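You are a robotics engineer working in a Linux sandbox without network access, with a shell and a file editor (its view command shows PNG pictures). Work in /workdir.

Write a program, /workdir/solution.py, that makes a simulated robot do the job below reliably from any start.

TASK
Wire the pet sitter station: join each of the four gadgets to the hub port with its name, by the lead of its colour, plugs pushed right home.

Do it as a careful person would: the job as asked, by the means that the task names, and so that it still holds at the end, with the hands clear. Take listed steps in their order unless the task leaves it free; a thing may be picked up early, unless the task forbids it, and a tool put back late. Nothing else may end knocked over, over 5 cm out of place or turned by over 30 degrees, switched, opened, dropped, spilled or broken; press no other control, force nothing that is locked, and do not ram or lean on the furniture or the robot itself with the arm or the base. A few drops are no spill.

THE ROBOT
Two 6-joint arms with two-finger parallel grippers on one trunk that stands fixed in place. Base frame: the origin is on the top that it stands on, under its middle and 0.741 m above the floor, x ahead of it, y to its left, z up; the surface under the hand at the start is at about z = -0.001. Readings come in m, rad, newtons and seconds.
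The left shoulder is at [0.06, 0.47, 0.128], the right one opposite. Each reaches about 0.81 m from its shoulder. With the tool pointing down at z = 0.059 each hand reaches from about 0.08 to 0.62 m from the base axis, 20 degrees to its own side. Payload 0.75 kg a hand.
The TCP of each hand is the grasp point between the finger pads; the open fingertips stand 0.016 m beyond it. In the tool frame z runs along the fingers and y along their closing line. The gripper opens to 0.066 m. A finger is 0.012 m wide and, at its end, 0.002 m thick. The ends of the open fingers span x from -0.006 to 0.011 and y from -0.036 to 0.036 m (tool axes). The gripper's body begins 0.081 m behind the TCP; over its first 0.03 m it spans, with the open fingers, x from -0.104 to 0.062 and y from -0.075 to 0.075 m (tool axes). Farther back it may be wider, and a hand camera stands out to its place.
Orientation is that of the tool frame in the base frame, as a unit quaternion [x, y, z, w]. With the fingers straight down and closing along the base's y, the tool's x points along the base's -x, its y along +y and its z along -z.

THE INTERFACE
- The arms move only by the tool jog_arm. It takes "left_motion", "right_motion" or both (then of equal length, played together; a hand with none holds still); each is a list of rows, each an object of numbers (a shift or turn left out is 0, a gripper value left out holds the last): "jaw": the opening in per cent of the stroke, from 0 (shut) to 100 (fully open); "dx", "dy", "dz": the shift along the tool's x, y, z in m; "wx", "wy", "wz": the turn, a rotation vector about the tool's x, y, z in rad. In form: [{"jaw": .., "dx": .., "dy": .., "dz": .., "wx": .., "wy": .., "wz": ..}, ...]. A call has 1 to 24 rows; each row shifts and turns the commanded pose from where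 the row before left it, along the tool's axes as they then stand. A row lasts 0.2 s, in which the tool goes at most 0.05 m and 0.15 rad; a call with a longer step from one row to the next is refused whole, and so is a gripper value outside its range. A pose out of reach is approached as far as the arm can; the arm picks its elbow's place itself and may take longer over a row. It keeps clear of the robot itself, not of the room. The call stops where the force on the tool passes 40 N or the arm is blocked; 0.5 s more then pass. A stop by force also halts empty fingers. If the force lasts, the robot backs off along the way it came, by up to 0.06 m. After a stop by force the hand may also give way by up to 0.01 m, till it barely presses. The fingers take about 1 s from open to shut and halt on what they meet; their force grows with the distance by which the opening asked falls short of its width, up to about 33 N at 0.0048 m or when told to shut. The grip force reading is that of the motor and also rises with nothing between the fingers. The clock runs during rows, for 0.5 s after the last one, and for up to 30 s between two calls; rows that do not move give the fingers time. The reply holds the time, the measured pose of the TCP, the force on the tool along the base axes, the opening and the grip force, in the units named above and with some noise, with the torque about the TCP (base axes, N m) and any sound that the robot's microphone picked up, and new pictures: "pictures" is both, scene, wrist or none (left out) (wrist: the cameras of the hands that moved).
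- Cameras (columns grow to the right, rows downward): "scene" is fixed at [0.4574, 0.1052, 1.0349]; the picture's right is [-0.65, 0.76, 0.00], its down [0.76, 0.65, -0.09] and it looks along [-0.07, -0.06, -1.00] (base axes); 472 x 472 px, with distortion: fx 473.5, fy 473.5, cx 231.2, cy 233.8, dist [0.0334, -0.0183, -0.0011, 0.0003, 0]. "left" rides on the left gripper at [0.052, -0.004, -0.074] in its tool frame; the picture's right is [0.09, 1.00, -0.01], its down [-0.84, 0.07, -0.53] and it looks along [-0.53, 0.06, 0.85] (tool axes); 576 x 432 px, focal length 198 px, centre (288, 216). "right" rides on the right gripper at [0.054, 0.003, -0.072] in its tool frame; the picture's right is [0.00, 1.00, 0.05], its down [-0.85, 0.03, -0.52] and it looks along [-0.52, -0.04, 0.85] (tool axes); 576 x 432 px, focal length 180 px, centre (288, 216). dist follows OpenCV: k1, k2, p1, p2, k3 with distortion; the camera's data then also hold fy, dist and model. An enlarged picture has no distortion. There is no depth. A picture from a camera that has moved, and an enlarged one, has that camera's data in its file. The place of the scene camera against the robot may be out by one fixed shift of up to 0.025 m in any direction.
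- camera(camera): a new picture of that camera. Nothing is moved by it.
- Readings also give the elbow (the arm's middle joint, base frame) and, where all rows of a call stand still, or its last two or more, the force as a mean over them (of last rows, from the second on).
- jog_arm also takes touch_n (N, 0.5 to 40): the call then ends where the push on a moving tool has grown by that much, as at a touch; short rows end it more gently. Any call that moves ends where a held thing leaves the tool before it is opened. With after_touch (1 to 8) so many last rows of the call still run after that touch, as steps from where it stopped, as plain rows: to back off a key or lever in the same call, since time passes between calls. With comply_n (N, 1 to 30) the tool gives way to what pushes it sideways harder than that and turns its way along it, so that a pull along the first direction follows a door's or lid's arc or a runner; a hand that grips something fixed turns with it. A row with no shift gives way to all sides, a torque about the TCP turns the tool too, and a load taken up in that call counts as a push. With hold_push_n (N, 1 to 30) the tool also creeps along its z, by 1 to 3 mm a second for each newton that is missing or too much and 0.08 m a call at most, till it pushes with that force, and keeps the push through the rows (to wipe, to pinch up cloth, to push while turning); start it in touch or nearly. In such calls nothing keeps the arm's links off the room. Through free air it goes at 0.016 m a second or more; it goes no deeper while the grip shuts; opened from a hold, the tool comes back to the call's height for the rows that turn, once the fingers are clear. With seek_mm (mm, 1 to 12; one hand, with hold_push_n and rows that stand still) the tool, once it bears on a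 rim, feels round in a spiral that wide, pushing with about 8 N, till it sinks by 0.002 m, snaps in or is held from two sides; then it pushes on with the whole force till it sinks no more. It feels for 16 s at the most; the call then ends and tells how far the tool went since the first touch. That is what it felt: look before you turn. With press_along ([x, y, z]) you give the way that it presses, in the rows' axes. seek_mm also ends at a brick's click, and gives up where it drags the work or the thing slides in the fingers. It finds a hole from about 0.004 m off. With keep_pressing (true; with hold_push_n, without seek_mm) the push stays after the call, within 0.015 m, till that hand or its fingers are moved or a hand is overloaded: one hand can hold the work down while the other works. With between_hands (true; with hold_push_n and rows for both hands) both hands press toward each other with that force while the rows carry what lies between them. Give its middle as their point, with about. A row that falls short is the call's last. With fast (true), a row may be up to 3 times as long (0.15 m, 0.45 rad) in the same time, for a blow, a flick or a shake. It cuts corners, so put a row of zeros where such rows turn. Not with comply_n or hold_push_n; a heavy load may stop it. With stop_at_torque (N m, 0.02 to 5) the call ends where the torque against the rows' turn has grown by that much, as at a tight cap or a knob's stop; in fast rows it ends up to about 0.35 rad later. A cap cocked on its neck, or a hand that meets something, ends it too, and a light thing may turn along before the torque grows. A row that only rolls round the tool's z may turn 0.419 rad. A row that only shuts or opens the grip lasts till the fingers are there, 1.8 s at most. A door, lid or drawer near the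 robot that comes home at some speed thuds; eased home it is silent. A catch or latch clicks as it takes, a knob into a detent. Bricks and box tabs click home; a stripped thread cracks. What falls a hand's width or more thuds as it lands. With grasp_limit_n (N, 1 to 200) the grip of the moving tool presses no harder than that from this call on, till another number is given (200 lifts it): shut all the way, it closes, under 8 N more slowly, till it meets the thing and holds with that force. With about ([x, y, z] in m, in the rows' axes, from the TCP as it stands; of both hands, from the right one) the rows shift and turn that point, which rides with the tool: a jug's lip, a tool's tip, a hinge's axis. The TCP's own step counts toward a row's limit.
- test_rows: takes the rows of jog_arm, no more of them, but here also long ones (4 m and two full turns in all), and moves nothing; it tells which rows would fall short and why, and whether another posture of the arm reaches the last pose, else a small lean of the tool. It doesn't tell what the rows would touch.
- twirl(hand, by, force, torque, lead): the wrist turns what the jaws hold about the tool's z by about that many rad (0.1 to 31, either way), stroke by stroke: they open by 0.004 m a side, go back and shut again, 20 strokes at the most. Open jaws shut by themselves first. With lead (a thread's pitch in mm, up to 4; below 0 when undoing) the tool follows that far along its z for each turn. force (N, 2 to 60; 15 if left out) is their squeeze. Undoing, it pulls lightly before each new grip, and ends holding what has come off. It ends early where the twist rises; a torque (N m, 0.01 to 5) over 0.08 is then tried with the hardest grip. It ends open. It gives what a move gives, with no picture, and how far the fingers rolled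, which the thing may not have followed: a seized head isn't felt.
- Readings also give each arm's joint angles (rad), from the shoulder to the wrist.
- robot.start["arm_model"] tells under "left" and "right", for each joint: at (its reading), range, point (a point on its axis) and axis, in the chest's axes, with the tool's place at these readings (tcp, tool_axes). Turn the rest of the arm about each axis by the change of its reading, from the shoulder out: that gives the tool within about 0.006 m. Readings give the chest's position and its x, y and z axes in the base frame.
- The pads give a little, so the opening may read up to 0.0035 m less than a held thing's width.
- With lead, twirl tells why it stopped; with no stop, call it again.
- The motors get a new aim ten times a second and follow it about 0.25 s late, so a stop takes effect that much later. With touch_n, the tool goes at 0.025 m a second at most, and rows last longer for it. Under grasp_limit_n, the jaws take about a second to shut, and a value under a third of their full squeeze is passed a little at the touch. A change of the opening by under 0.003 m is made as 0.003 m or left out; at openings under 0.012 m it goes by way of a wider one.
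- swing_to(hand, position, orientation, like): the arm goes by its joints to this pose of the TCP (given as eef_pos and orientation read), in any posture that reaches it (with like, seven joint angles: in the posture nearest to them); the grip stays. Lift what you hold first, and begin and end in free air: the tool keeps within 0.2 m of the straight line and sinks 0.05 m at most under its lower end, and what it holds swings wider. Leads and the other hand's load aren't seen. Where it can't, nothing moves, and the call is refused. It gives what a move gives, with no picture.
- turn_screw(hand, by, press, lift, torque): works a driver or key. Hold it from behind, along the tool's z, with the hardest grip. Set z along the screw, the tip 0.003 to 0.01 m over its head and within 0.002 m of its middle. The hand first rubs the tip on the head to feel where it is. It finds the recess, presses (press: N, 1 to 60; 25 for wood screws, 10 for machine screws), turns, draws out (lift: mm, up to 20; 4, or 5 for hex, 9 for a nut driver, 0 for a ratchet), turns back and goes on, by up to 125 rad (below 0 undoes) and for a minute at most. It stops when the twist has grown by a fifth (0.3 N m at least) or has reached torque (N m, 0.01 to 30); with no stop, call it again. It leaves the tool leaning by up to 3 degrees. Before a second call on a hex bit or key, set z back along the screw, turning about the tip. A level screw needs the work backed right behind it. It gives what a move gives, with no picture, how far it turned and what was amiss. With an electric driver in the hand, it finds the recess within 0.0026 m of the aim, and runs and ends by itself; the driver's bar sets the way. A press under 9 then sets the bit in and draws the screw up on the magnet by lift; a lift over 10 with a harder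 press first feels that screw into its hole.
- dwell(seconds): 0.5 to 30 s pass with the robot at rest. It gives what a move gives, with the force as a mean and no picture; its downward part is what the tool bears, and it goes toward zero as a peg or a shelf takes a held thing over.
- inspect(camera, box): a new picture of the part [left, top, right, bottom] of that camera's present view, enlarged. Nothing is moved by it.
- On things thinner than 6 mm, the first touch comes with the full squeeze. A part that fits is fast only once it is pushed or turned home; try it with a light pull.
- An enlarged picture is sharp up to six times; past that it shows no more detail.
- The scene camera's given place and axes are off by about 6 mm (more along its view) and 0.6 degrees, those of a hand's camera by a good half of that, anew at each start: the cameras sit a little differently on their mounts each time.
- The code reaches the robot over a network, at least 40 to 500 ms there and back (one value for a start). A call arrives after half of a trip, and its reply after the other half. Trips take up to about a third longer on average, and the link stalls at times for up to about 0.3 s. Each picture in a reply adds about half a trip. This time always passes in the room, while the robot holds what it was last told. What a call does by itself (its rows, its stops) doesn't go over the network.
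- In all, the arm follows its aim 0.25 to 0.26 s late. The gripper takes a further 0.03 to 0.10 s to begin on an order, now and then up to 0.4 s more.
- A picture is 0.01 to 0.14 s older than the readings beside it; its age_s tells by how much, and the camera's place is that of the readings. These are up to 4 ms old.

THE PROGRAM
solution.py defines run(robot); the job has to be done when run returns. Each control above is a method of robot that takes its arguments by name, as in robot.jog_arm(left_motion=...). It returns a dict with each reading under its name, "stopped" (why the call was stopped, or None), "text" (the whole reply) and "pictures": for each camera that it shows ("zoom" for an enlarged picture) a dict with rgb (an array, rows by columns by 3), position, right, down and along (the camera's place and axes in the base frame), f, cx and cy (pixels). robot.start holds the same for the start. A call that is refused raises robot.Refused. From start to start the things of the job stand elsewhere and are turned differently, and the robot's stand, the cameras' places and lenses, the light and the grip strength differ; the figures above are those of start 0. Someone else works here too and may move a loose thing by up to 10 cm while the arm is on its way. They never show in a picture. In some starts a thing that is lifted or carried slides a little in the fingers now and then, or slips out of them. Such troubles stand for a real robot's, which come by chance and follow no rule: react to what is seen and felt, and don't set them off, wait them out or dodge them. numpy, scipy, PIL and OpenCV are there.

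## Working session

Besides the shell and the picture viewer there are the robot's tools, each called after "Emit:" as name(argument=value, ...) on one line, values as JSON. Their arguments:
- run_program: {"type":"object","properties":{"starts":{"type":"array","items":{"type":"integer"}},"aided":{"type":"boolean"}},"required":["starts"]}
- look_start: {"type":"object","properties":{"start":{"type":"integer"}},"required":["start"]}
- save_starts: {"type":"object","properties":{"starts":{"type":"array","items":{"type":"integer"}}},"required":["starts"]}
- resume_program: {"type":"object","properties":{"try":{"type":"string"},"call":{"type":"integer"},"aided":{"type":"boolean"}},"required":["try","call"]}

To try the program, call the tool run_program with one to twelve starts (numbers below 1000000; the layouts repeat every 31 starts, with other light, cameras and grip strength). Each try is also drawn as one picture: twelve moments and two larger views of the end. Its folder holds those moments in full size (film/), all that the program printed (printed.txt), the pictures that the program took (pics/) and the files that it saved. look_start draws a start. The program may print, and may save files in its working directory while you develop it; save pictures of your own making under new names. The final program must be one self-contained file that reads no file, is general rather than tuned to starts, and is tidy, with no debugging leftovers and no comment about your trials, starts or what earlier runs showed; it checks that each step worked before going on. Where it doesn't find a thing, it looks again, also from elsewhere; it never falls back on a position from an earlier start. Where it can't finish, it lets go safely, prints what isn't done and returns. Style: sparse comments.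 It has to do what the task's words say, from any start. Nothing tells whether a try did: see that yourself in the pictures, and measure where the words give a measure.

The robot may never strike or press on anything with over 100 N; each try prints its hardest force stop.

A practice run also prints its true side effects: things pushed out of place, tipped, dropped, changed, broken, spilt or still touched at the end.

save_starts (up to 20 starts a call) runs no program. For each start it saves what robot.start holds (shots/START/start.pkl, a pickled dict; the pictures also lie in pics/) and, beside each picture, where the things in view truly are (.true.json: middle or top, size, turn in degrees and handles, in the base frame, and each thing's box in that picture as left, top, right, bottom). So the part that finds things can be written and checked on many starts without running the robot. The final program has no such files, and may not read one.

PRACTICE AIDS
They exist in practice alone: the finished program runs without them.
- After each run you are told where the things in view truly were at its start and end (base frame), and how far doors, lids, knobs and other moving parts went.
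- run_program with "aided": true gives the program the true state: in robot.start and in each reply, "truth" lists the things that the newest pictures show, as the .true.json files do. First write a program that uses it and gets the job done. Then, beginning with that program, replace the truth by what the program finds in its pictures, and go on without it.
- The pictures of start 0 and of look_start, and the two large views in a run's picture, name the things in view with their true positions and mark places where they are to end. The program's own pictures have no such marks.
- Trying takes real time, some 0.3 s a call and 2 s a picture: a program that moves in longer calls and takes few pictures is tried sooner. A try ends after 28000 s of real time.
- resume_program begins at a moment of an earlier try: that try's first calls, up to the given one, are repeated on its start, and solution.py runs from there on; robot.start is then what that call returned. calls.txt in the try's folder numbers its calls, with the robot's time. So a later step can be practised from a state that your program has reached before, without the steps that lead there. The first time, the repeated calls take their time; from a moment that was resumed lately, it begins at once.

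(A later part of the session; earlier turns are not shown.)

View /workdir/v/m.png

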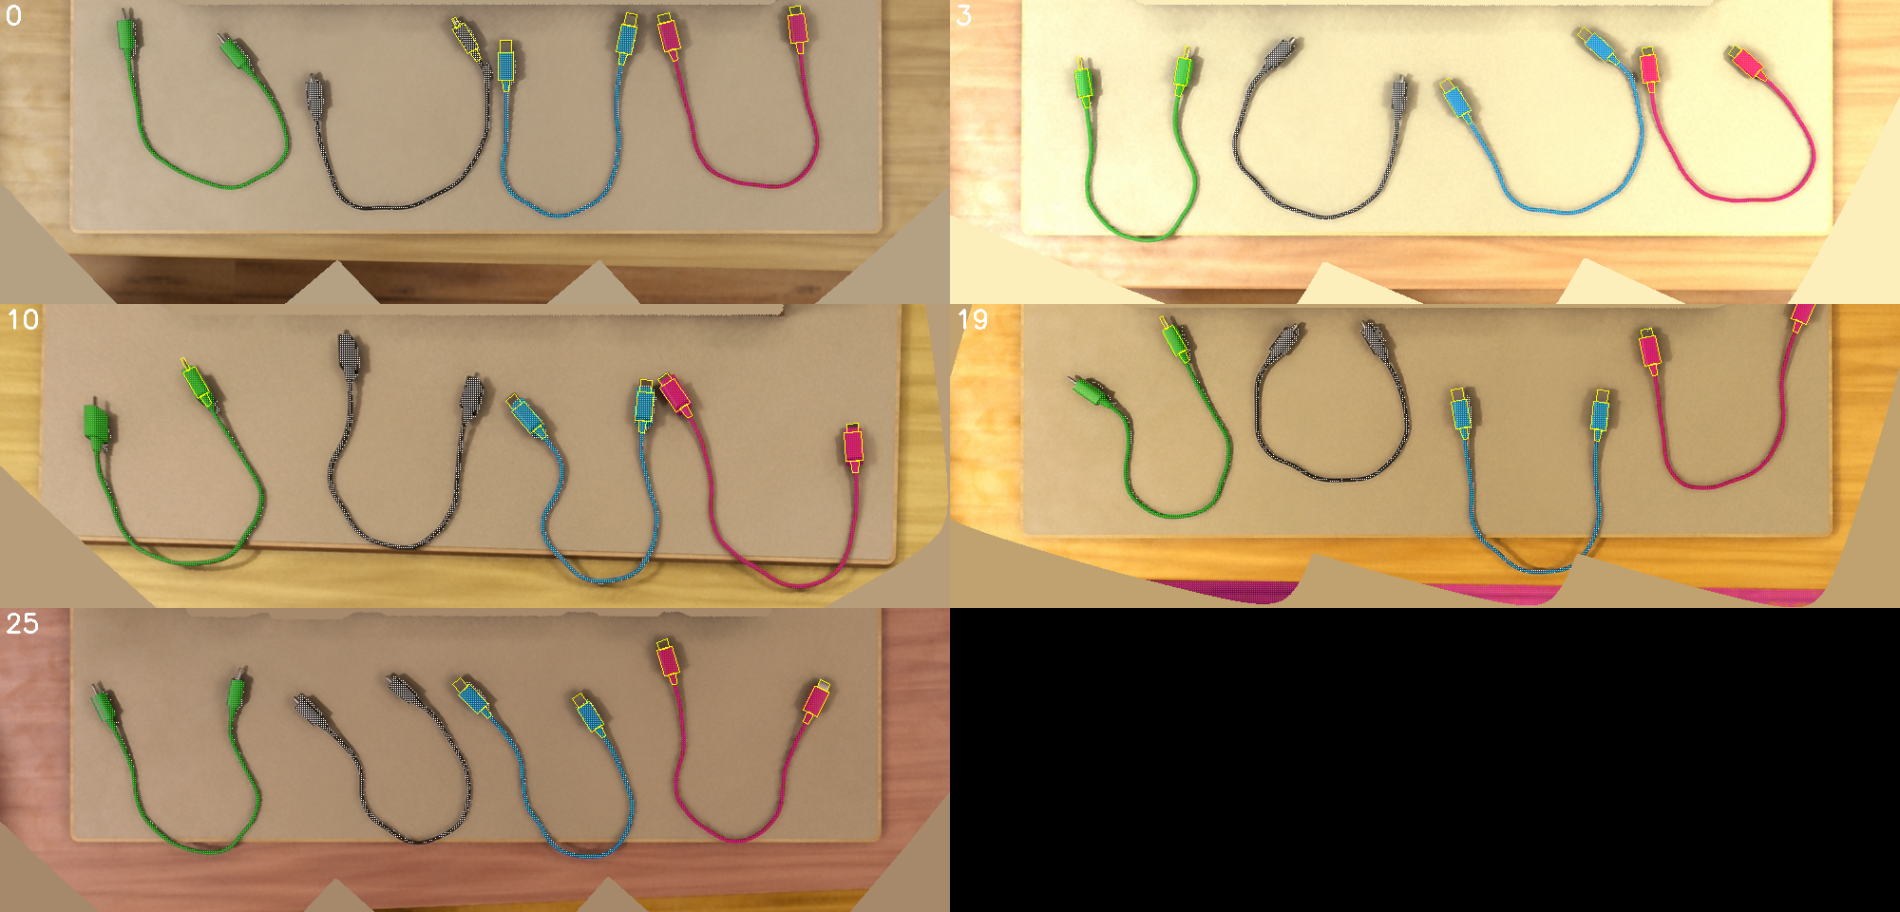

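```bash
cd /workdir && ls && wc -l p/* && cat p/1geo.py p/2model.py
```

```text
a1.py
a10.py
a11.py
a12.py
a13.py
a14.py
a2.py
a3.py
a4.py
a5.py
a6.py
a7.py
a8.py
a9.py
camfit.pkl
ed.py
faces.pkl
glyph.pkl
lg
mont.py
p
pics
runs
shots
show.py
solution.py
src
start0
u2.py
util.py
v
  119 p/1geo.py
  128 p/2model.py
  206 p/3vision.py
  193 p/4scene.py
  126 p/5hand.py
   14 p/rec.py
   70 p/x1.py
    9 p/x2.py
  865 total
"""Wire the pet sitter station: each gadget to the hub port of its name, by the lead of its colour."""
import itertools

import cv2
import numpy as np
from numpy.linalg import inv, norm
from scipy.spatial import cKDTree
from scipy.spatial.transform import Rotation

MM = 0.001
DEG = np.pi / 180


# ---------------------------------------------------------------- poses (4 x 4, single or stacked)

def shift(x=0.0, y=0.0, z=0.0):
    p = np.stack(np.broadcast_arrays(x, y, z), -1)
    T = np.tile(np.eye(4), p.shape[:-1] + (1, 1))
    T[..., :3, 3] = p
    return T


def turn(axis, angle):
    T = np.tile(np.eye(4), np.shape(angle) + (1, 1))
    i, j = {'x': (1, 2), 'y': (2, 0), 'z': (0, 1)}[axis]
    T[..., i, i] = T[..., j, j] = np.cos(angle)
    T[..., j, i] = np.sin(angle)
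    T[..., i, j] = -np.sin(angle)
    return T


def spin(vector):
    T = np.eye(4)
    T[:3, :3] = cv2.Rodrigues(np.asarray(vector, float))[0]
    return T


def rotvec(T):
    return Rotation.from_matrix(T[..., :3, :3]).as_rotvec()


def heading(T):
    return np.arctan2(T[..., 1, 0], T[..., 0, 0])


def apply(T, points):
    moved = np.asarray(points) @ np.swapaxes(T[..., :3, :3], -1, -2)
    return moved + (T[:3, 3] if T.ndim == 2 else T[..., None, :3, 3])


def nudge(T, x, pivot=np.zeros(3)):
    D = spin(x[3:6])
    D[:3, 3] = x[:3] + pivot - D[:3, :3] @ pivot
    return T @ D


def blend(A, B, t):
    T = A @ spin(t * rotvec(inv(A) @ B))
    T[:3, 3] += t * (B[:3, 3] - A[:3, 3])
    return T


def combinations(*axes):
    return [a.ravel() for a in np.meshgrid(*axes, indexing='ij')]


# ---------------------------------------------------------------- arm kinematics

SIDE = {'left': -1, 'right': 1}
UPPER_ARM, FOREARM, HAND, BEND = 0.3059, 0.3, 0.1997, 0.196
STRETCH = 0.603
LOW = np.array([-3.03, -1.75, BEND + 0.1, -3.03, 0.15, -3.035])
HIGH = np.array([3.03, 1.21, 3.05, 3.03, 2.18, 3.035])


def shoulder(side):
    return np.array([0.06, -0.47 * side, 0.128])


def links(side, q):
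    base = shift(*shoulder(side)) @ turn('z', side * q[..., 0])
    elbow = base @ turn('y', q[..., 1] + BEND) @ shift(z=UPPER_ARM)
    wrist = elbow @ turn('y', q[..., 2] - BEND) @ shift(z=FOREARM)
    roll = turn('z', side * q[..., 3]) @ turn('y', q[..., 4]) @ turn('z', side * q[..., 5])
    return base, elbow, wrist, wrist @ roll @ shift(z=HAND)


def forward(side, q):
    return links(side, q)[-1]


def to_wrist(side, T):
    return T[..., :3, 3] - HAND * T[..., :3, 2] - shoulder(side)


def joints(side, T):
    w = to_wrist(side, T)
    waist = np.arctan2(w[..., 1], w[..., 0])
    bend = np.arccos(np.clip(((w * w).sum(-1) - UPPER_ARM ** 2 - FOREARM ** 2) / (2 * UPPER_ARM * FOREARM), -1, 1))
    lift = np.arctan2(norm(w[..., :2], axis=-1), w[..., 2])
    lift = lift - np.arctan2(FOREARM * np.sin(bend), UPPER_ARM + FOREARM * np.cos(bend))
    M = turn('y', -lift - bend) @ turn('z', -waist) @ T
    return np.stack([side * waist, lift - BEND, bend + BEND, side * np.arctan2(M[..., 1, 2], M[..., 0, 2]),
                     np.arccos(np.clip(M[..., 2, 2], -1, 1)), side * np.arctan2(M[..., 2, 1], -M[..., 2, 0])], -1)


def jacobian(side, q):
    return (forward(side, q + 1e-5 * np.eye(6)) - forward(side, q))[:, :3, 3].T / 1e-5


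def within_reach(side, T):
    """T, leaning toward the shoulder as little as the arm's length allows."""
    for _ in range(200):
        w = to_wrist(side, T)
        if norm(w) <= STRETCH and joints(side, T)[1] < HIGH[1] - 0.01:
            break
        axis = T[:3, :3].T @ np.cross(T[:3, 2], w)
        T = T @ spin(0.005 * axis / norm(axis))
    return T


# ---------------------------------------------------------------- shapes, in mm at nominal size
# Station frame: x out of the ported face, y along it from the hub's middle, z up from the board.
# Plug frame: x from the front of the body toward the cable, y across its width.

COLOURS = ('green', 'black', 'blue', 'red')
PORTS = [('blue', -270), ('green', -168), ('green', -69), ('blue', -23),
         ('black', 23), ('red', 69), ('red', 165), ('black', 270)]
PORT_Z, BAR_Z, LABEL_Z = 39.8, 23.5, 59.6
HOLE = {'green': (4.6,), 'black': (6.6,), 'blue': (13.2, 9.2), 'red': (13.3, 5.7)}
TIP = {'green': (3.5,), 'black': (5.5,), 'blue': (12, 8), 'red': (12, 4.5)}
TIP_LENGTH = {'green': 14, 'black': 10, 'blue': 13, 'red': 9}
WIDTH = {'green': 14, 'black': 14, 'blue': 17, 'red': 18}
LABEL = {'green': ('SPEAKER', 5.5, (-16.82, -11.42, -6.04, -0.67, 5.33, 10.76, 16.26)),
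         'black': ('TREATS', 6.65, (-16.54, -9.84, -2.99, 3.68, 9.58, 15.83)),
         'blue': ('CAMERA', 6.05, (-16.3, -9.9, -3.0, 3.62, 9.9, 16.07)),
         'red': ('LASER', 7.77, (-15.87, -8.47, -0.55, 7.23, 15.13))}
FONT = {
    'A': [(-12, 100, -49, 0, -28, 0, -19, 26, 19, 26, 28, 0, 49, 0, 12, 100), (0, 84, 14, 41, -14, 41)],
    'C': [(-15, 101, -30, 93, -42, 78, -47, 51, -42, 25, -28, 7, -8, -2, 15, -2, 35, 7, 47, 25, 31, 32, 21, 18, 4, 13,
           -14, 18, -26, 37, -25, 67, -14, 83, 3, 88, 18, 84, 28, 71, 46, 77, 35, 93, 12, 102)],
    'E': [(-41, 100, -41, 0, 41, 0, 41, 16, -20, 16, -20, 43, 33, 43, 33, 58, -20, 58, -20, 84, 38, 84, 38, 100)],
    'K': [(-45, 100, -45, 0, -25, 0, -25, 36, -12, 46, 22, 0, 46, 0, 2, 57, 42, 100, 19, 100, -25, 55, -25, 100)],
    'L': [(-37, 100, -37, 0, 37, 0, 37, 16, -17, 16, -17, 100)],
    'M': [(-51, 100, -51, 0, -33, 0, -33, 80, -8, 0, 8, 0, 33, 80, 33, 0, 51, 0, 51, 100, 23, 100, 0, 24, -23, 100)],
    'P': [(-41, 100, -41, 0, -21, 0, -21, 35, 17, 37, 33, 47, 41, 66, 38, 83, 28, 94, 11, 100),
          (-21, 85, 13, 84, 21, 74, 20, 60, 9, 51, -21, 51)],
    'R': [(-45, 100, -45, 0, -25, 0, -25, 38, 0, 38, 23, 0, 46, 0, 19, 42, 36, 53, 42, 72, 34, 91, 12, 100),
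          (-25, 84, 14, 83, 21, 75, 21, 63, 11, 54, -25, 54)],
    'S': [(-22, 98, -38, 84, -36, 61, -23, 50, 16, 39, 24, 28, 15, 15, -12, 15, -24, 29, -43, 25, -33, 7, -13, -1,
           13, -1, 35, 8, 43, 30, 33, 51, -14, 65, -20, 75, -11, 85, 13, 85, 21, 74, 40, 78, 31, 95, 4, 102)],
    'T': [(-43, 100, -43, 84, -10, 84, -10, 0, 10, 0, 10, 84, 43, 84, 43, 100)]}


def box(xs, ys, zs):
    return np.array(list(itertools.product(xs, ys, zs)), float)


def section(size):
    """Anticlockwise outline of a circle (diameter,) or a rectangle (width, height)."""
    if len(size) == 2:
        return np.array([(-1, -1), (1, -1), (1, 1), (-1, 1)]) * size / 2
    a = np.arange(24) * np.pi / 12
    return np.c_[np.cos(a), np.sin(a)] * size[0] / 2


def rounded(width, height, radius):
    a = (np.arange(20) + 0.5) * np.pi / 10
    ring = np.c_[np.cos(a), np.sin(a)]
    return radius * ring + np.sign(ring) * (np.array([width, height]) / 2 - radius)


def loft(axis, *rings):
    return np.vstack([np.insert(ring, axis, at, 1) for at, ring in rings])


def plug_parts(colour, scale):
    """Body, boot and tip, each as the corners of a convex solid."""
    body, tip = rounded(WIDTH[colour] - 0.15, 13.85, 2.5), section(TIP[colour])
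    parts = [loft(0, (0, body), (30, body)), loft(0, (30, section((8.4,))), (42, section((5.4,)))),
             loft(0, (0, tip), (-TIP_LENGTH[colour], tip))]
    return [part * MM * scale for part in parts]


def port_marks(colour, y, scale, lettering=True):
    """Outlines of the hole, the colour bar and the name, with the ink on their left."""
    shapes = [section(HOLE[colour]) + (y, PORT_Z), section((28, 4)) + (y, BAR_Z)]
    word, height, middles = LABEL[colour]
    for letter, middle in zip(word, middles if lettering else ()):
        shapes += [(np.reshape(s, (-1, 2)) - (0, 50)) * height / 100 + (y + middle, LABEL_Z) for s in FONT[letter]]
    return [loft(0, (0, shape)) * MM * scale for shape in shapes]


def finger_parts(opening):
    """Both blades, then both roots, in the tool frame."""
    blade = [(8.4, .3, 15.6), (-1.2, .3, 15.6), (8.4, 1.8, 15.6), (-1.2, 1.8, 15.6),
             (-25.4, 6.75, -50), (18.65, 26.9, -38), (18.65, 6.75, -38)]
    root = [(18, 6, -38), (18, 27, -38), (27, 7, -47), (27, 29, -47), (31, 8, -57), (31, 29, -57),
            (22, 8, -66), (22, 29, -66), (-25.4, 6.75, -50), (-29, 7.5, -62), (-20, 8, -85), (-20, 29, -85)]
    return [(np.array(part) * MM + (0, opening / 2, 0)) * (1, sign, 1) for part in (blade, root) for sign in (1, -1)]


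# middle x, middle y, depth, width, bottom, top, radius of the upright edges, colour
SOLIDS = [(-44.7, 0, 89.4, 636, 0, 15, 3, (90, 55, 30)),
          (-32, -270, 64, 64, 15, 72, 4, (200, 190, 180)),
          (-36, -168, 72, 72, 15, 116, 4, (130, 120, 115)),
          (-40, 0, 80, 190, 15, 70, 4, (205, 195, 180)),
          (-32, 165, 64, 64, 15, 72, 4, (190, 170, 140)),
          (-42, 270, 84, 84, 15, 76, 4, (95, 140, 115)),
          (-32, -270, 50, 50, 72, 118, 25, (205, 195, 185)),
          (-32, 165, 42, 42, 72, 106, 21, (50, 45, 42)),
          (-42, 270, 70, 70, 76, 118, 35, (150, 100, 55))]
BOARD_SIZE, BOARD_COLOUR = (340, 860), (165, 140, 108)
# lower and upper corners, in the tool frame: slide rail, camera, bracket, wrist
HOUSING = [((-40, -75, -112), (18, 75, -83)), ((35, -25, -120), (72, 25, -72)),
           ((-120, -28, -140), (-65, 28, -94)), ((-65, -35, -190), (35, 35, -112))]


def station_parts(scale):
    return [loft(2, *[(z, rounded(depth, width, radius) + (x, y)) for z in (bottom, top)]) * MM * scale
            for x, y, depth, width, bottom, top, radius, _ in SOLIDS]


def edge_points(corners, count):
    return np.vstack([np.linspace(a, b, count) for a, b in itertools.combinations(corners, 2)])


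def blade_points(opening):
    edges = [(0, 6), (1, 4), (2, 5), (3, 5)]
    along = np.array([0, 0.1, 0.2, 0.3, 0.42, 0.55, 0.7, 0.85, 1, 1.2])[:, None]
    return np.vstack([b[i] + along * (b[j] - b[i]) for b in finger_parts(opening)[:2] for i, j in edges])


def housing_points():
    return np.unique(np.vstack([edge_points(box(*zip(*part)), 3) for part in HOUSING]), axis=0) * MM


def station_distance(points, scale):
    """Distance of points in the station frame from the station; below zero inside it."""
    x, y, z = np.moveaxis(points.astype(np.float32) / np.float32(MM * scale), -1, 0)
    nearest = np.inf
    for cx, cy, depth, width, _, top, radius, _ in SOLIDS:
        a, b = abs(x - cx) - depth / 2 + radius, abs(y - cy) - width / 2 + radius
        a = np.hypot(np.maximum(a, 0), np.maximum(b, 0)) + np.minimum(np.maximum(a, b), 0) - radius
        b = z - top
        nearest = np.minimum(nearest, np.hypot(np.maximum(a, 0), np.maximum(b, 0)) + np.minimum(np.maximum(a, b), 0))
    return nearest * MM * scale
```

```bash
cd /workdir && cat p/3vision.py p/4scene.py
```

```text
# ---------------------------------------------------------------- fitting shapes to pictures

class View:
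    def __init__(self, picture):
        self.rgb = picture['rgb'].astype(np.float32)
        self.size = np.array(self.rgb.shape[1::-1])
        self.focal = picture['f']
        self.centre = np.array([picture['cx'], picture['cy']]) - 0.5
        u, _, v = np.linalg.svd(np.column_stack([picture['right'], picture['down'], picture['along']]))
        self.pose = shift(*picture['position'])
        self.pose[:3, :3] = u @ v
        self.free = np.ones(self.rgb.shape[:2], np.float32)

    def pixels(self, T, points):
        p = apply(T, points)
        return p[..., :2] / np.maximum(p[..., 2:], MM) * self.focal + self.centre

    def per_mm(self, T, point):
        return self.focal * MM / max(apply(T, point)[2], 0.05)

    def cover(self, T, parts, grow=0):
        mask = np.zeros(self.rgb.shape[:2], np.uint8)
        for part in parts:
            hull = cv2.convexHull(np.clip(self.pixels(T, part), -2e4, 2e4).round().astype(np.int32))
            cv2.fillConvexPoly(mask, hull, 1)
            cv2.polylines(mask, [hull], True, 1, int(2 * grow + 1))
        return mask

    def hide(self, T, parts, grow):
        self.free = self.free * (1 - self.cover(T, parts, grow))

    def darkness(self):
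        return -np.log(cv2.GaussianBlur(self.rgb.mean(2), (0, 0), 0.7) + 25)

    def tint(self, colour):
        r, g, b = np.log(cv2.GaussianBlur(self.rgb, (0, 0), 0.8) + 20).transpose(2, 0, 1)
        return {'red': r - g, 'blue': b - r, 'green': 1.5 * (g - r), 'black': -np.max([r, g, b + 0.3], 0)}[colour]

    def trace(self, T, polygons, gap):
        """Points about gap pixels apart along closed polygons, with their normals in the picture."""
        points, normals = [np.zeros((0, 3))], [np.zeros((0, 2))]
        for polygon in polygons:
            loop = np.vstack([polygon, polygon[:1]])
            step = np.diff(self.pixels(T, loop), axis=0)
            length = norm(step, axis=1) + 1e-9
            run = np.r_[0, np.cumsum(length)]
            count = int(np.clip(run[-1] / gap, 4, 1500))
            at = (np.arange(count) + 0.5) * run[-1] / count
            i = np.searchsorted(run, at, 'right') - 1
            t = ((at - run[i]) / length[i])[:, None]
            points.append(loop[i] * (1 - t) + loop[i + 1] * t)
            normals.append(step[i, ::-1] * (-1, 1) / length[i, None])
        return np.vstack(points), np.vstack(normals)

    def silhouette(self, T, parts, gap):
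        hulls = [cv2.convexHull(self.pixels(T, p).astype(np.float32), None, True, False)[:, 0] for p in parts]
        return self.trace(T, [part[hull] for part, hull in zip(parts, hulls)], gap)


def sample(image, uv):
    grid = np.asarray(uv, np.float32).reshape(-1, uv.shape[-2], 2)
    return cv2.remap(image, grid, None, cv2.INTER_LINEAR).reshape(uv.shape[:-1] + image.shape[2:])


def nearest_edges(image, uv, normals, reach):
    """Offset and strength of the best fall in value along each normal (in colour: of any change)."""
    at = np.arange(-np.ceil(reach) - 2, np.ceil(reach) + 2.1)
    profile = sample(image, uv[:, None] + at[:, None] * normals[:, None])
    fall = profile[:, :-2] - profile[:, 2:]
    if fall.ndim == 3:
        fall = norm(fall, axis=2)
    peaks = fall[:, 1:-1] * (fall[:, 1:-1] >= np.maximum(fall[:, :-2], fall[:, 2:]))
    k = np.argmax(peaks / (1 + (at[2:-2] / reach) ** 2), 1)
    i = np.arange(len(k))
    a, b, c = fall[i, k], fall[i, k + 1], fall[i, k + 2]
    return at[k + 2] + np.clip(0.5 * (a - c) / np.minimum(a - 2 * b + c, -1e-9), -1, 1), np.maximum(peaks[i, k], 0)


def solve(residual, weight, x, rounds=4):
    """Robust least squares; x is in units of its prior spread."""
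    unit = np.eye(len(x))
    for _ in range(rounds):
        r = residual(x)
        J = np.column_stack([(residual(x + 1e-3 * e) - r) / 1e-3 for e in unit])
        w = weight / (1 + r * r)
        x = x - np.linalg.solve((J.T * w) @ J + unit, J.T @ (w * r) + x)
    return x


def edge_maps(image, free, shrink, pad):
    """For 16 directions, how clearly the value falls that way at each pixel."""
    gy, gx = np.gradient(cv2.GaussianBlur(image, (0, 0), 0.5 * shrink)[::shrink, ::shrink])
    size = np.hypot(gx, gy) + 1e-6
    maps = []
    for a in np.arange(16) * np.pi / 8:
        m = (np.maximum(-(gx * np.cos(a) + gy * np.sin(a)) / size, 0) ** 4 * np.minimum(size / 0.08, 1)).astype('f4')
        maps.append(np.pad((0.5 * (m + cv2.dilate(m, np.ones((3, 3)))) - 0.2) * free[::shrink, ::shrink], pad))
    return maps


def best_shift(maps, uv, normals, reach):
    """The shift of an outline, within reach, that matches the edge maps (padded by twice that) best."""
    span = 2 * reach + 1
    score = np.zeros((span, span), np.float32)
    ways = np.round(np.arctan2(normals[:, 1], normals[:, 0]) * 8 / np.pi).astype(int) % 16
    for (u, v), way in zip((np.round(uv).astype(int) + reach).tolist(), ways):
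        if 0 <= u <= maps[0].shape[1] - span and 0 <= v <= maps[0].shape[0] - span:
            score += maps[way][v:v + span, u:u + span]
    v, u = np.unravel_index(score.argmax(), score.shape)
    return score[v, u], np.array([u, v]) - reach


def fit(view, image, outline, guess, pivot, spread, within):
    """Pose of a shape in the camera's frame, and the share of its outline that the picture shows there.

    outline(T, gap, fine) gives its points and normals; it is sought up to within mm from the guess.
    """
    per_mm = view.per_mm(guess, pivot)

    def pose(x):
        return nudge(guess, x * spread, pivot)

    def refine(x):
        for reach in np.maximum(np.array([1.8, 1.0, 0.7, 0.5]) * per_mm, 1.5):
            points, normals = outline(pose(x), max(0.5 * per_mm, 1.5), per_mm > 4 or reach < max(1.5 * per_mm, 1.6))
            uv = view.pixels(pose(x), points)
            seen = sample(view.free, uv) > 0.99 if len(uv) else np.zeros(0, bool)
            if seen.sum() < 25:
                return 0.0, x
            points, normals, uv = points[seen], normals[seen], uv[seen]
            offset, strength = nearest_edges(image, uv, normals, reach)
            weight = np.minimum(strength / 0.15, 1) ** 2
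            x = solve(lambda y: (((view.pixels(pose(y), points) - uv) * normals).sum(1) - offset) / (0.35 * reach),
                      0.3 * weight, x, 3)
        return np.mean(weight * (abs(offset) < 0.6 * reach)), x

    quality, best = refine(np.zeros(6))
    points, normals = outline(guess, 1.5 * per_mm, per_mm > 4)
    if quality > 0.85 or not len(points):
        return pose(best), quality
    shrink = max(1, int(per_mm / 1.7))
    reach = int(within * per_mm / shrink) + 1
    maps = edge_maps(image, view.free, shrink, 2 * reach)
    trials = []
    for x in np.random.default_rng(0).normal(size=(30 + 10 * int(within), 6)) * (0.9, 0.3, 0.9, 0.9, 0.6, 0.9):
        uv = view.pixels(pose(x), points)
        score, offset = best_shift(maps, uv / shrink, normals, reach)
        trials.append((score, uv + offset * shrink))
    for _, uv in sorted(trials, key=lambda trial: -trial[0])[:6]:
        weight = 100 * np.repeat(sample(view.free, uv), 2)
        found = refine(solve(lambda y: (view.pixels(pose(y), points) - uv).ravel() / (20 * per_mm), weight, np.zeros(6)))
        if found[0] > quality:
            quality, best = found
        if quality > 0.85:
            break
    return pose(best), quality


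def fit_face(view, guess, scale, y, spread, within):
    """The station's pose from the marks on its face around y."""
    def outline(T, gap, fine):
        marks = []
        for colour, at in PORTS:
            middle = np.array([0, at, PORT_Z]) * MM * scale
            inside = np.abs(view.pixels(T, middle) - view.size / 2) < view.size / 2 + 25 * view.per_mm(T, middle)
            if inside.all() and apply(T, middle)[2] > 0.05:
                marks += port_marks(colour, at, scale, fine and view.per_mm(T, middle) > 1.5)
        return view.trace(T, marks, gap)
    return fit(view, view.darkness(), outline, guess, np.array([0, y, 0.04]), spread, within)


def fit_plug(view, guess, scale, colour, spread, within):
    body, boot, _ = plug_parts(colour, scale)

    def outline(T, gap, fine):
        found = []
        for part, other in ((body, boot), (boot, body)):
            points, normals = view.silhouette(T, [part], gap)
            outer = sample(view.cover(T, [other], 1), view.pixels(T, points)) == 0
            outer &= points[:, 0] < 41 * MM * scale
            found.append((points[outer], normals[outer]))
        return [np.vstack(column) for column in zip(*found)]
    return fit(view, view.tint(colour), outline, guess, np.array([0.015, 0, 0]), spread, within)


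def fit_mount(view, mount, opening):
    """The hand camera's pose on the tool, set right by where it sees the fingers."""
    image, T = view.darkness(), inv(mount)
    points, normals = view.silhouette(T, finger_parts(opening)[:2], 2)
    points, normals = points[points[:, 2] > -0.02], normals[points[:, 2] > -0.02]
    offsets = np.column_stack(combinations(*[np.arange(-10, 11)] * 3)) * MM
    uv = view.pixels(T, points[None, ::2] - offsets[:, None])
    contrast = sample(image, uv - 2 * normals[::2]) - sample(image, uv + 2 * normals[::2])
    x = offsets[np.minimum(contrast, 0.6).mean(1).argmax()] / 0.004
    for reach in (4, 2, 2):
        uv = view.pixels(T, points - 0.004 * x)
        offset, strength = nearest_edges(image, uv, normals, reach)
        x = solve(lambda y: (((view.pixels(T, points - 0.004 * y) - uv) * normals).sum(1) - offset) / 0.4,
                  strength > 0.1, x)
    return shift(*0.004 * x) @ mount


def spread_of(mm, degrees):
    return np.r_[np.ones(3) * mm * MM, np.ones(3) * degrees * DEG]


# ---------------------------------------------------------------- the work as the scene camera shows it

class Setback(Exception):
    """A step did not work."""


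def plan_view(view, T, image, xs, ys, z):
    """What an image shows on a level plane: rows along xs, columns along ys."""
    grid = np.stack(np.broadcast_arrays(xs[:, None], ys[None], z), -1)
    return sample(image, view.pixels(T, grid))


def lead_colours(rgb, ground):
    """How surely, from 0 to 1, each pixel has each lead's colour, given the colour of the board."""
    r, g, b = np.moveaxis(np.log((rgb + 8) / (ground + 8)), -1, 0)
    hues = {'red': (r - g - 0.3) / 0.4, 'blue': np.minimum((b - r - 0.35) / 0.4, (b - g - 0.1) / 0.2),
            'green': np.minimum((g - r - 0.15) / 0.25, (g - b + 0.05) / 0.15)}
    hues = {colour: np.clip(value, 0, 1) for colour, value in hues.items()}
    hues['black'] = np.clip((-r - 0.5) / 0.35, 0, 1) * np.clip((b - r + 0.15) / 0.15, 0, 1)
    hues['black'] *= np.clip(1 - 2 * np.maximum(hues['red'], np.maximum(hues['green'], hues['blue'] - 0.4)), 0, 1)
    return {colour: value.astype(np.float32) for colour, value in hues.items()}


class Scene:
    """Knows the station's pose and size; loose plugs and cables are given in the station's frame."""
    XS, YS = np.arange(0, 320) * MM, np.arange(-500, 500) * MM

    def __init__(self, robot):
        self.robot = robot
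        self.lens = View(robot.start['pictures']['scene'])
        self.camera = self.lens.pose
        self.station, self.scale, self.calibrated = None, 0.97, False
        self.views, self.loose, self.cables = [], {}, {}

    def port(self, index):
        return shift(-0.7 * MM, PORTS[index][1] * MM * self.scale, PORT_Z * MM * self.scale)

    def zoom(self, box):
        return View(self.robot.inspect(camera='scene', box=[int(edge) for edge in box])['pictures']['zoom'])

    def tile(self, ys):
        uv = self.lens.pixels(inv(self.camera) @ self.station, box((-0.11, 0.26), ys, (0.03,)))
        side = min(np.ptp(uv, axis=0).max(), self.lens.size.min())
        low = np.clip((uv.min(0) + uv.max(0) - side) / 2, 0, self.lens.size - side)
        return self.zoom(np.r_[low, low + side])

    def drawing_order(self, T):
        eye = inv(T)[:2, 3] / MM
        return sorted(range(len(SOLIDS)), key=lambda i: (i > 0, -abs(SOLIDS[i][1] - eye[1]), SOLIDS[i][4]))

    def find_station(self):
        """A rough pose, from matching a drawing of the station to the whole view."""
        view = self.zoom((0, 0, *self.lens.size))
        step, middle = 0.004, shift(0.35, 0.05, 0.004)

        def flat(rgb, frame, xs, ys):
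            logs = np.log(cv2.GaussianBlur(rgb, (0, 0), 1.5) + 20)
            return plan_view(view, inv(self.camera) @ frame, 2.5 * logs - 1.5 * logs.mean(2, keepdims=True),
                             np.arange(*xs) * step, np.arange(*ys) * step, 0.06)

        matches = []
        for yaw in np.arange(-30, 31, 2) * DEG:
            frame = middle @ turn('z', yaw)
            T, parts = inv(self.camera) @ frame, station_parts(self.scale)
            drawing = np.full_like(view.rgb, BOARD_COLOUR)
            for i in self.drawing_order(T):
                drawing[view.cover(T, [parts[i]]) > 0] = SOLIDS[i][-1]
            score = cv2.matchTemplate(flat(view.rgb, frame, (-93, 76), (-155, 155)),
                                      flat(drawing, frame, (-23, 6), (-85, 85)), cv2.TM_CCOEFF_NORMED)
            place = (np.array(np.unravel_index(score.argmax(), score.shape)) - 70) * step
            matches.append((score.max(), frame @ shift(*place)))
        score, station = max(matches, key=lambda match: match[0])
        if score < 0.4:
            raise Setback('the station is not in view')
        self.station = station

    def station_outline(self, view, T, scale):
        parts, order = station_parts(scale), self.drawing_order(T)
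        found = []
        for rank, i in enumerate(order):
            if SOLIDS[i][6] < 10:
                points, normals = view.silhouette(T, [parts[i]], 3)
                front = view.cover(T, [parts[j] for j in order[rank + 1:]], 3)
                seen = sample(front, view.pixels(T, points)) == 0
                found.append((points[seen] / scale, normals[seen]))
        return [np.vstack(column) for column in zip(*found)]

    def fit_station(self, reaches):
        """Refine the station's pose on its edges. At first, the board's outline gives size and height too."""
        spread = np.r_[0.02, 0.02, 0.05, np.array([0.02, 0.01, 0.01, 0.03, 0.02, 0.02, 0.03]) * (not self.calibrated)]
        board = loft(2, (0, rounded(*BOARD_SIZE, 12))) * MM
        last = self.station

        def state(x):
            x = x * spread
            camera = inv(self.camera) @ last @ shift(z=x[3]) @ spin([x[4], x[5], 0])
            station, scale = shift(x[0], x[1]) @ turn('z', x[2]), self.scale + x[6]
            return camera, station, scale, camera @ station @ shift(0.077 + x[7], x[8]) @ turn('z', x[9])

        def pixels(view, now, own, rim):
            camera, station, scale, under = now
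            return np.vstack([view.pixels(camera @ station, own * scale), view.pixels(under, rim)])

        x = np.zeros(10)
        images = [np.log(cv2.GaussianBlur(view.rgb, (0, 0), 0.8) + 20) for view in self.views]
        for reach in reaches:
            now, edges, weights, hits = state(x), [], [], []
            for view, image in zip(self.views, images):
                own, normals = self.station_outline(view, now[0] @ now[1], now[2])
                rim, rim_normals = view.trace(now[3], [] if self.calibrated else [board], 4)
                uv, normals = pixels(view, now, own, rim), np.vstack([normals, rim_normals])
                offset, strength = nearest_edges(image, uv, normals, reach)
                inside = (abs(uv - view.size / 2) < view.size / 2 - reach - 5).all(1)
                weights.append(inside * np.minimum(strength / 0.15, 1) ** 2)
                hits.append((weights[-1] * (abs(offset) < 2))[:len(own)][inside[:len(own)]])
                edges.append((view, own, rim, uv + offset[:, None] * normals, normals))

            def residual(y):
                then = state(y)
                return np.concatenate([((pixels(view, then, own, rim) - uv) * normals).sum(1)
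                                       for view, own, rim, uv, normals in edges]) / (0.35 * reach)

            x = solve(residual, 0.3 * np.concatenate(weights), x)
        if np.concatenate(hits).mean() < 0.45:
            return False
        camera, station, self.scale, _ = state(x)
        self.camera, self.station, self.calibrated = last @ inv(camera), last @ station, True
        self.q = np.concatenate(hits).mean(), x * spread
        return True

    def survey(self, filled):
        """Find the station, the loose plugs and the cables; filled lists the ports that hold a plug."""
        for afresh in (self.station is None, True):
            if afresh:
                self.find_station()
            self.views = [self.tile(ys) for ys in ((-0.46, -0.12), (-0.17, 0.17), (0.12, 0.46))]
            if self.fit_station((16, 10, 6, 4, 3, 3)):
                break
        else:
            raise Setback('the station does not show clearly')
        hues = self.colour_maps(filled)
        for colour in COLOURS:
            wanted = 2 - sum(PORTS[index][0] == colour for index in filled)
            self.loose[colour] = self.find_plugs(hues[colour], colour, wanted)
            rows, columns = np.nonzero(hues[colour][::2, ::2] > 0.6)
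            self.cables[colour] = np.c_[self.XS[2 * rows], self.YS[2 * columns]]

    def colour_maps(self, filled):
        T = inv(self.camera) @ self.station
        total, weight = 0, 1e-6
        for view in self.views:
            hidden = view.cover(T, station_parts(self.scale), 3)
            for index in filled:
                hidden |= view.cover(T @ self.port(index), plug_parts(PORTS[index][0], self.scale), 3)
            central = np.outer(*[np.bartlett(n) ** 2 for n in hidden.shape]).astype(np.float32)
            share = plan_view(view, T, central * (1 - hidden), self.XS, self.YS, 0.007)[..., None]
            total, weight = total + share * plan_view(view, T, view.rgb, self.XS, self.YS, 0.007), weight + share
        rgb, seen = total / weight, weight[..., 0] > 1e-4
        ground = np.median(rgb[30:220, 120:-120][seen[30:220, 120:-120]], axis=0)
        rgb[~seen] = ground
        self.rgb = rgb
        return {colour: cv2.morphologyEx(hue, cv2.MORPH_TOPHAT, np.ones((41, 41)))
                for colour, hue in lead_colours(rgb, ground).items()}

    def find_plugs(self, hue, colour, wanted):
        T = inv(self.camera) @ self.station
        dx, dy = np.mgrid[-20:21, -20:21] * 2 / self.scale
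        small = cv2.blur(hue, (3, 3))[::2, ::2]
        yaws, scores = np.arange(0, 360, 10) * DEG, []
        for yaw in yaws:
            x, y = dx * np.cos(yaw) + dy * np.sin(yaw) + 15, abs(dy * np.cos(yaw) - dx * np.sin(yaw))
            edge = np.interp(x, (-1, 0, 30, 31, 42, 50, 51), (-4, WIDTH[colour] / 2, WIDTH[colour] / 2, 4.2, 2.7, 2, 0))
            inner, outer = y < edge, (y > edge + 3) & (y < 18) & (x > -12) & (x < 46)
            scores.append(cv2.filter2D(small, -1, (inner / inner.sum() - outer / outer.sum()).astype(np.float32),
                                       borderType=cv2.BORDER_CONSTANT))
        scores, found = np.array(scores), []
        while wanted and len(found) < wanted + 2 and scores.max() > 0.42:
            k, row, column = np.unravel_index(scores.argmax(), scores.shape)
            guess = shift(self.XS[2 * row], self.YS[2 * column], 7 * MM * self.scale) @ turn('z', yaws[k]) @ shift(-0.015)
            view = min(self.views, key=lambda v: abs(v.pixels(T, guess[:3, 3]) - v.centre).max())
            seen, quality = fit_plug(view, T @ guess, self.scale, colour, spread_of((3, 3, 0), (0, 0, 8)), 4)
            found.append((scores[k, row, column] + quality, inv(T) @ seen))
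            scores[:, max(row - 6, 0):row + 7, max(column - 6, 0):column + 7] = 0
        plugs = []
        for score, plug in sorted(found, key=lambda item: -item[0]):
            middle = apply(plug, (0.015, 0, 0))
            apart = all((abs(apply(inv(other), middle) - (0.018, 0, 0)) > (0.028, 0.011, 1)).any() for other in plugs)
            if score > 0.9 and apart:
                plugs.append(plug)
        self.scores = getattr(self, 'scores', []) + [sorted([round(float(f[0]), 2) for f in found])[::-1]]
        return plugs[:wanted]
```

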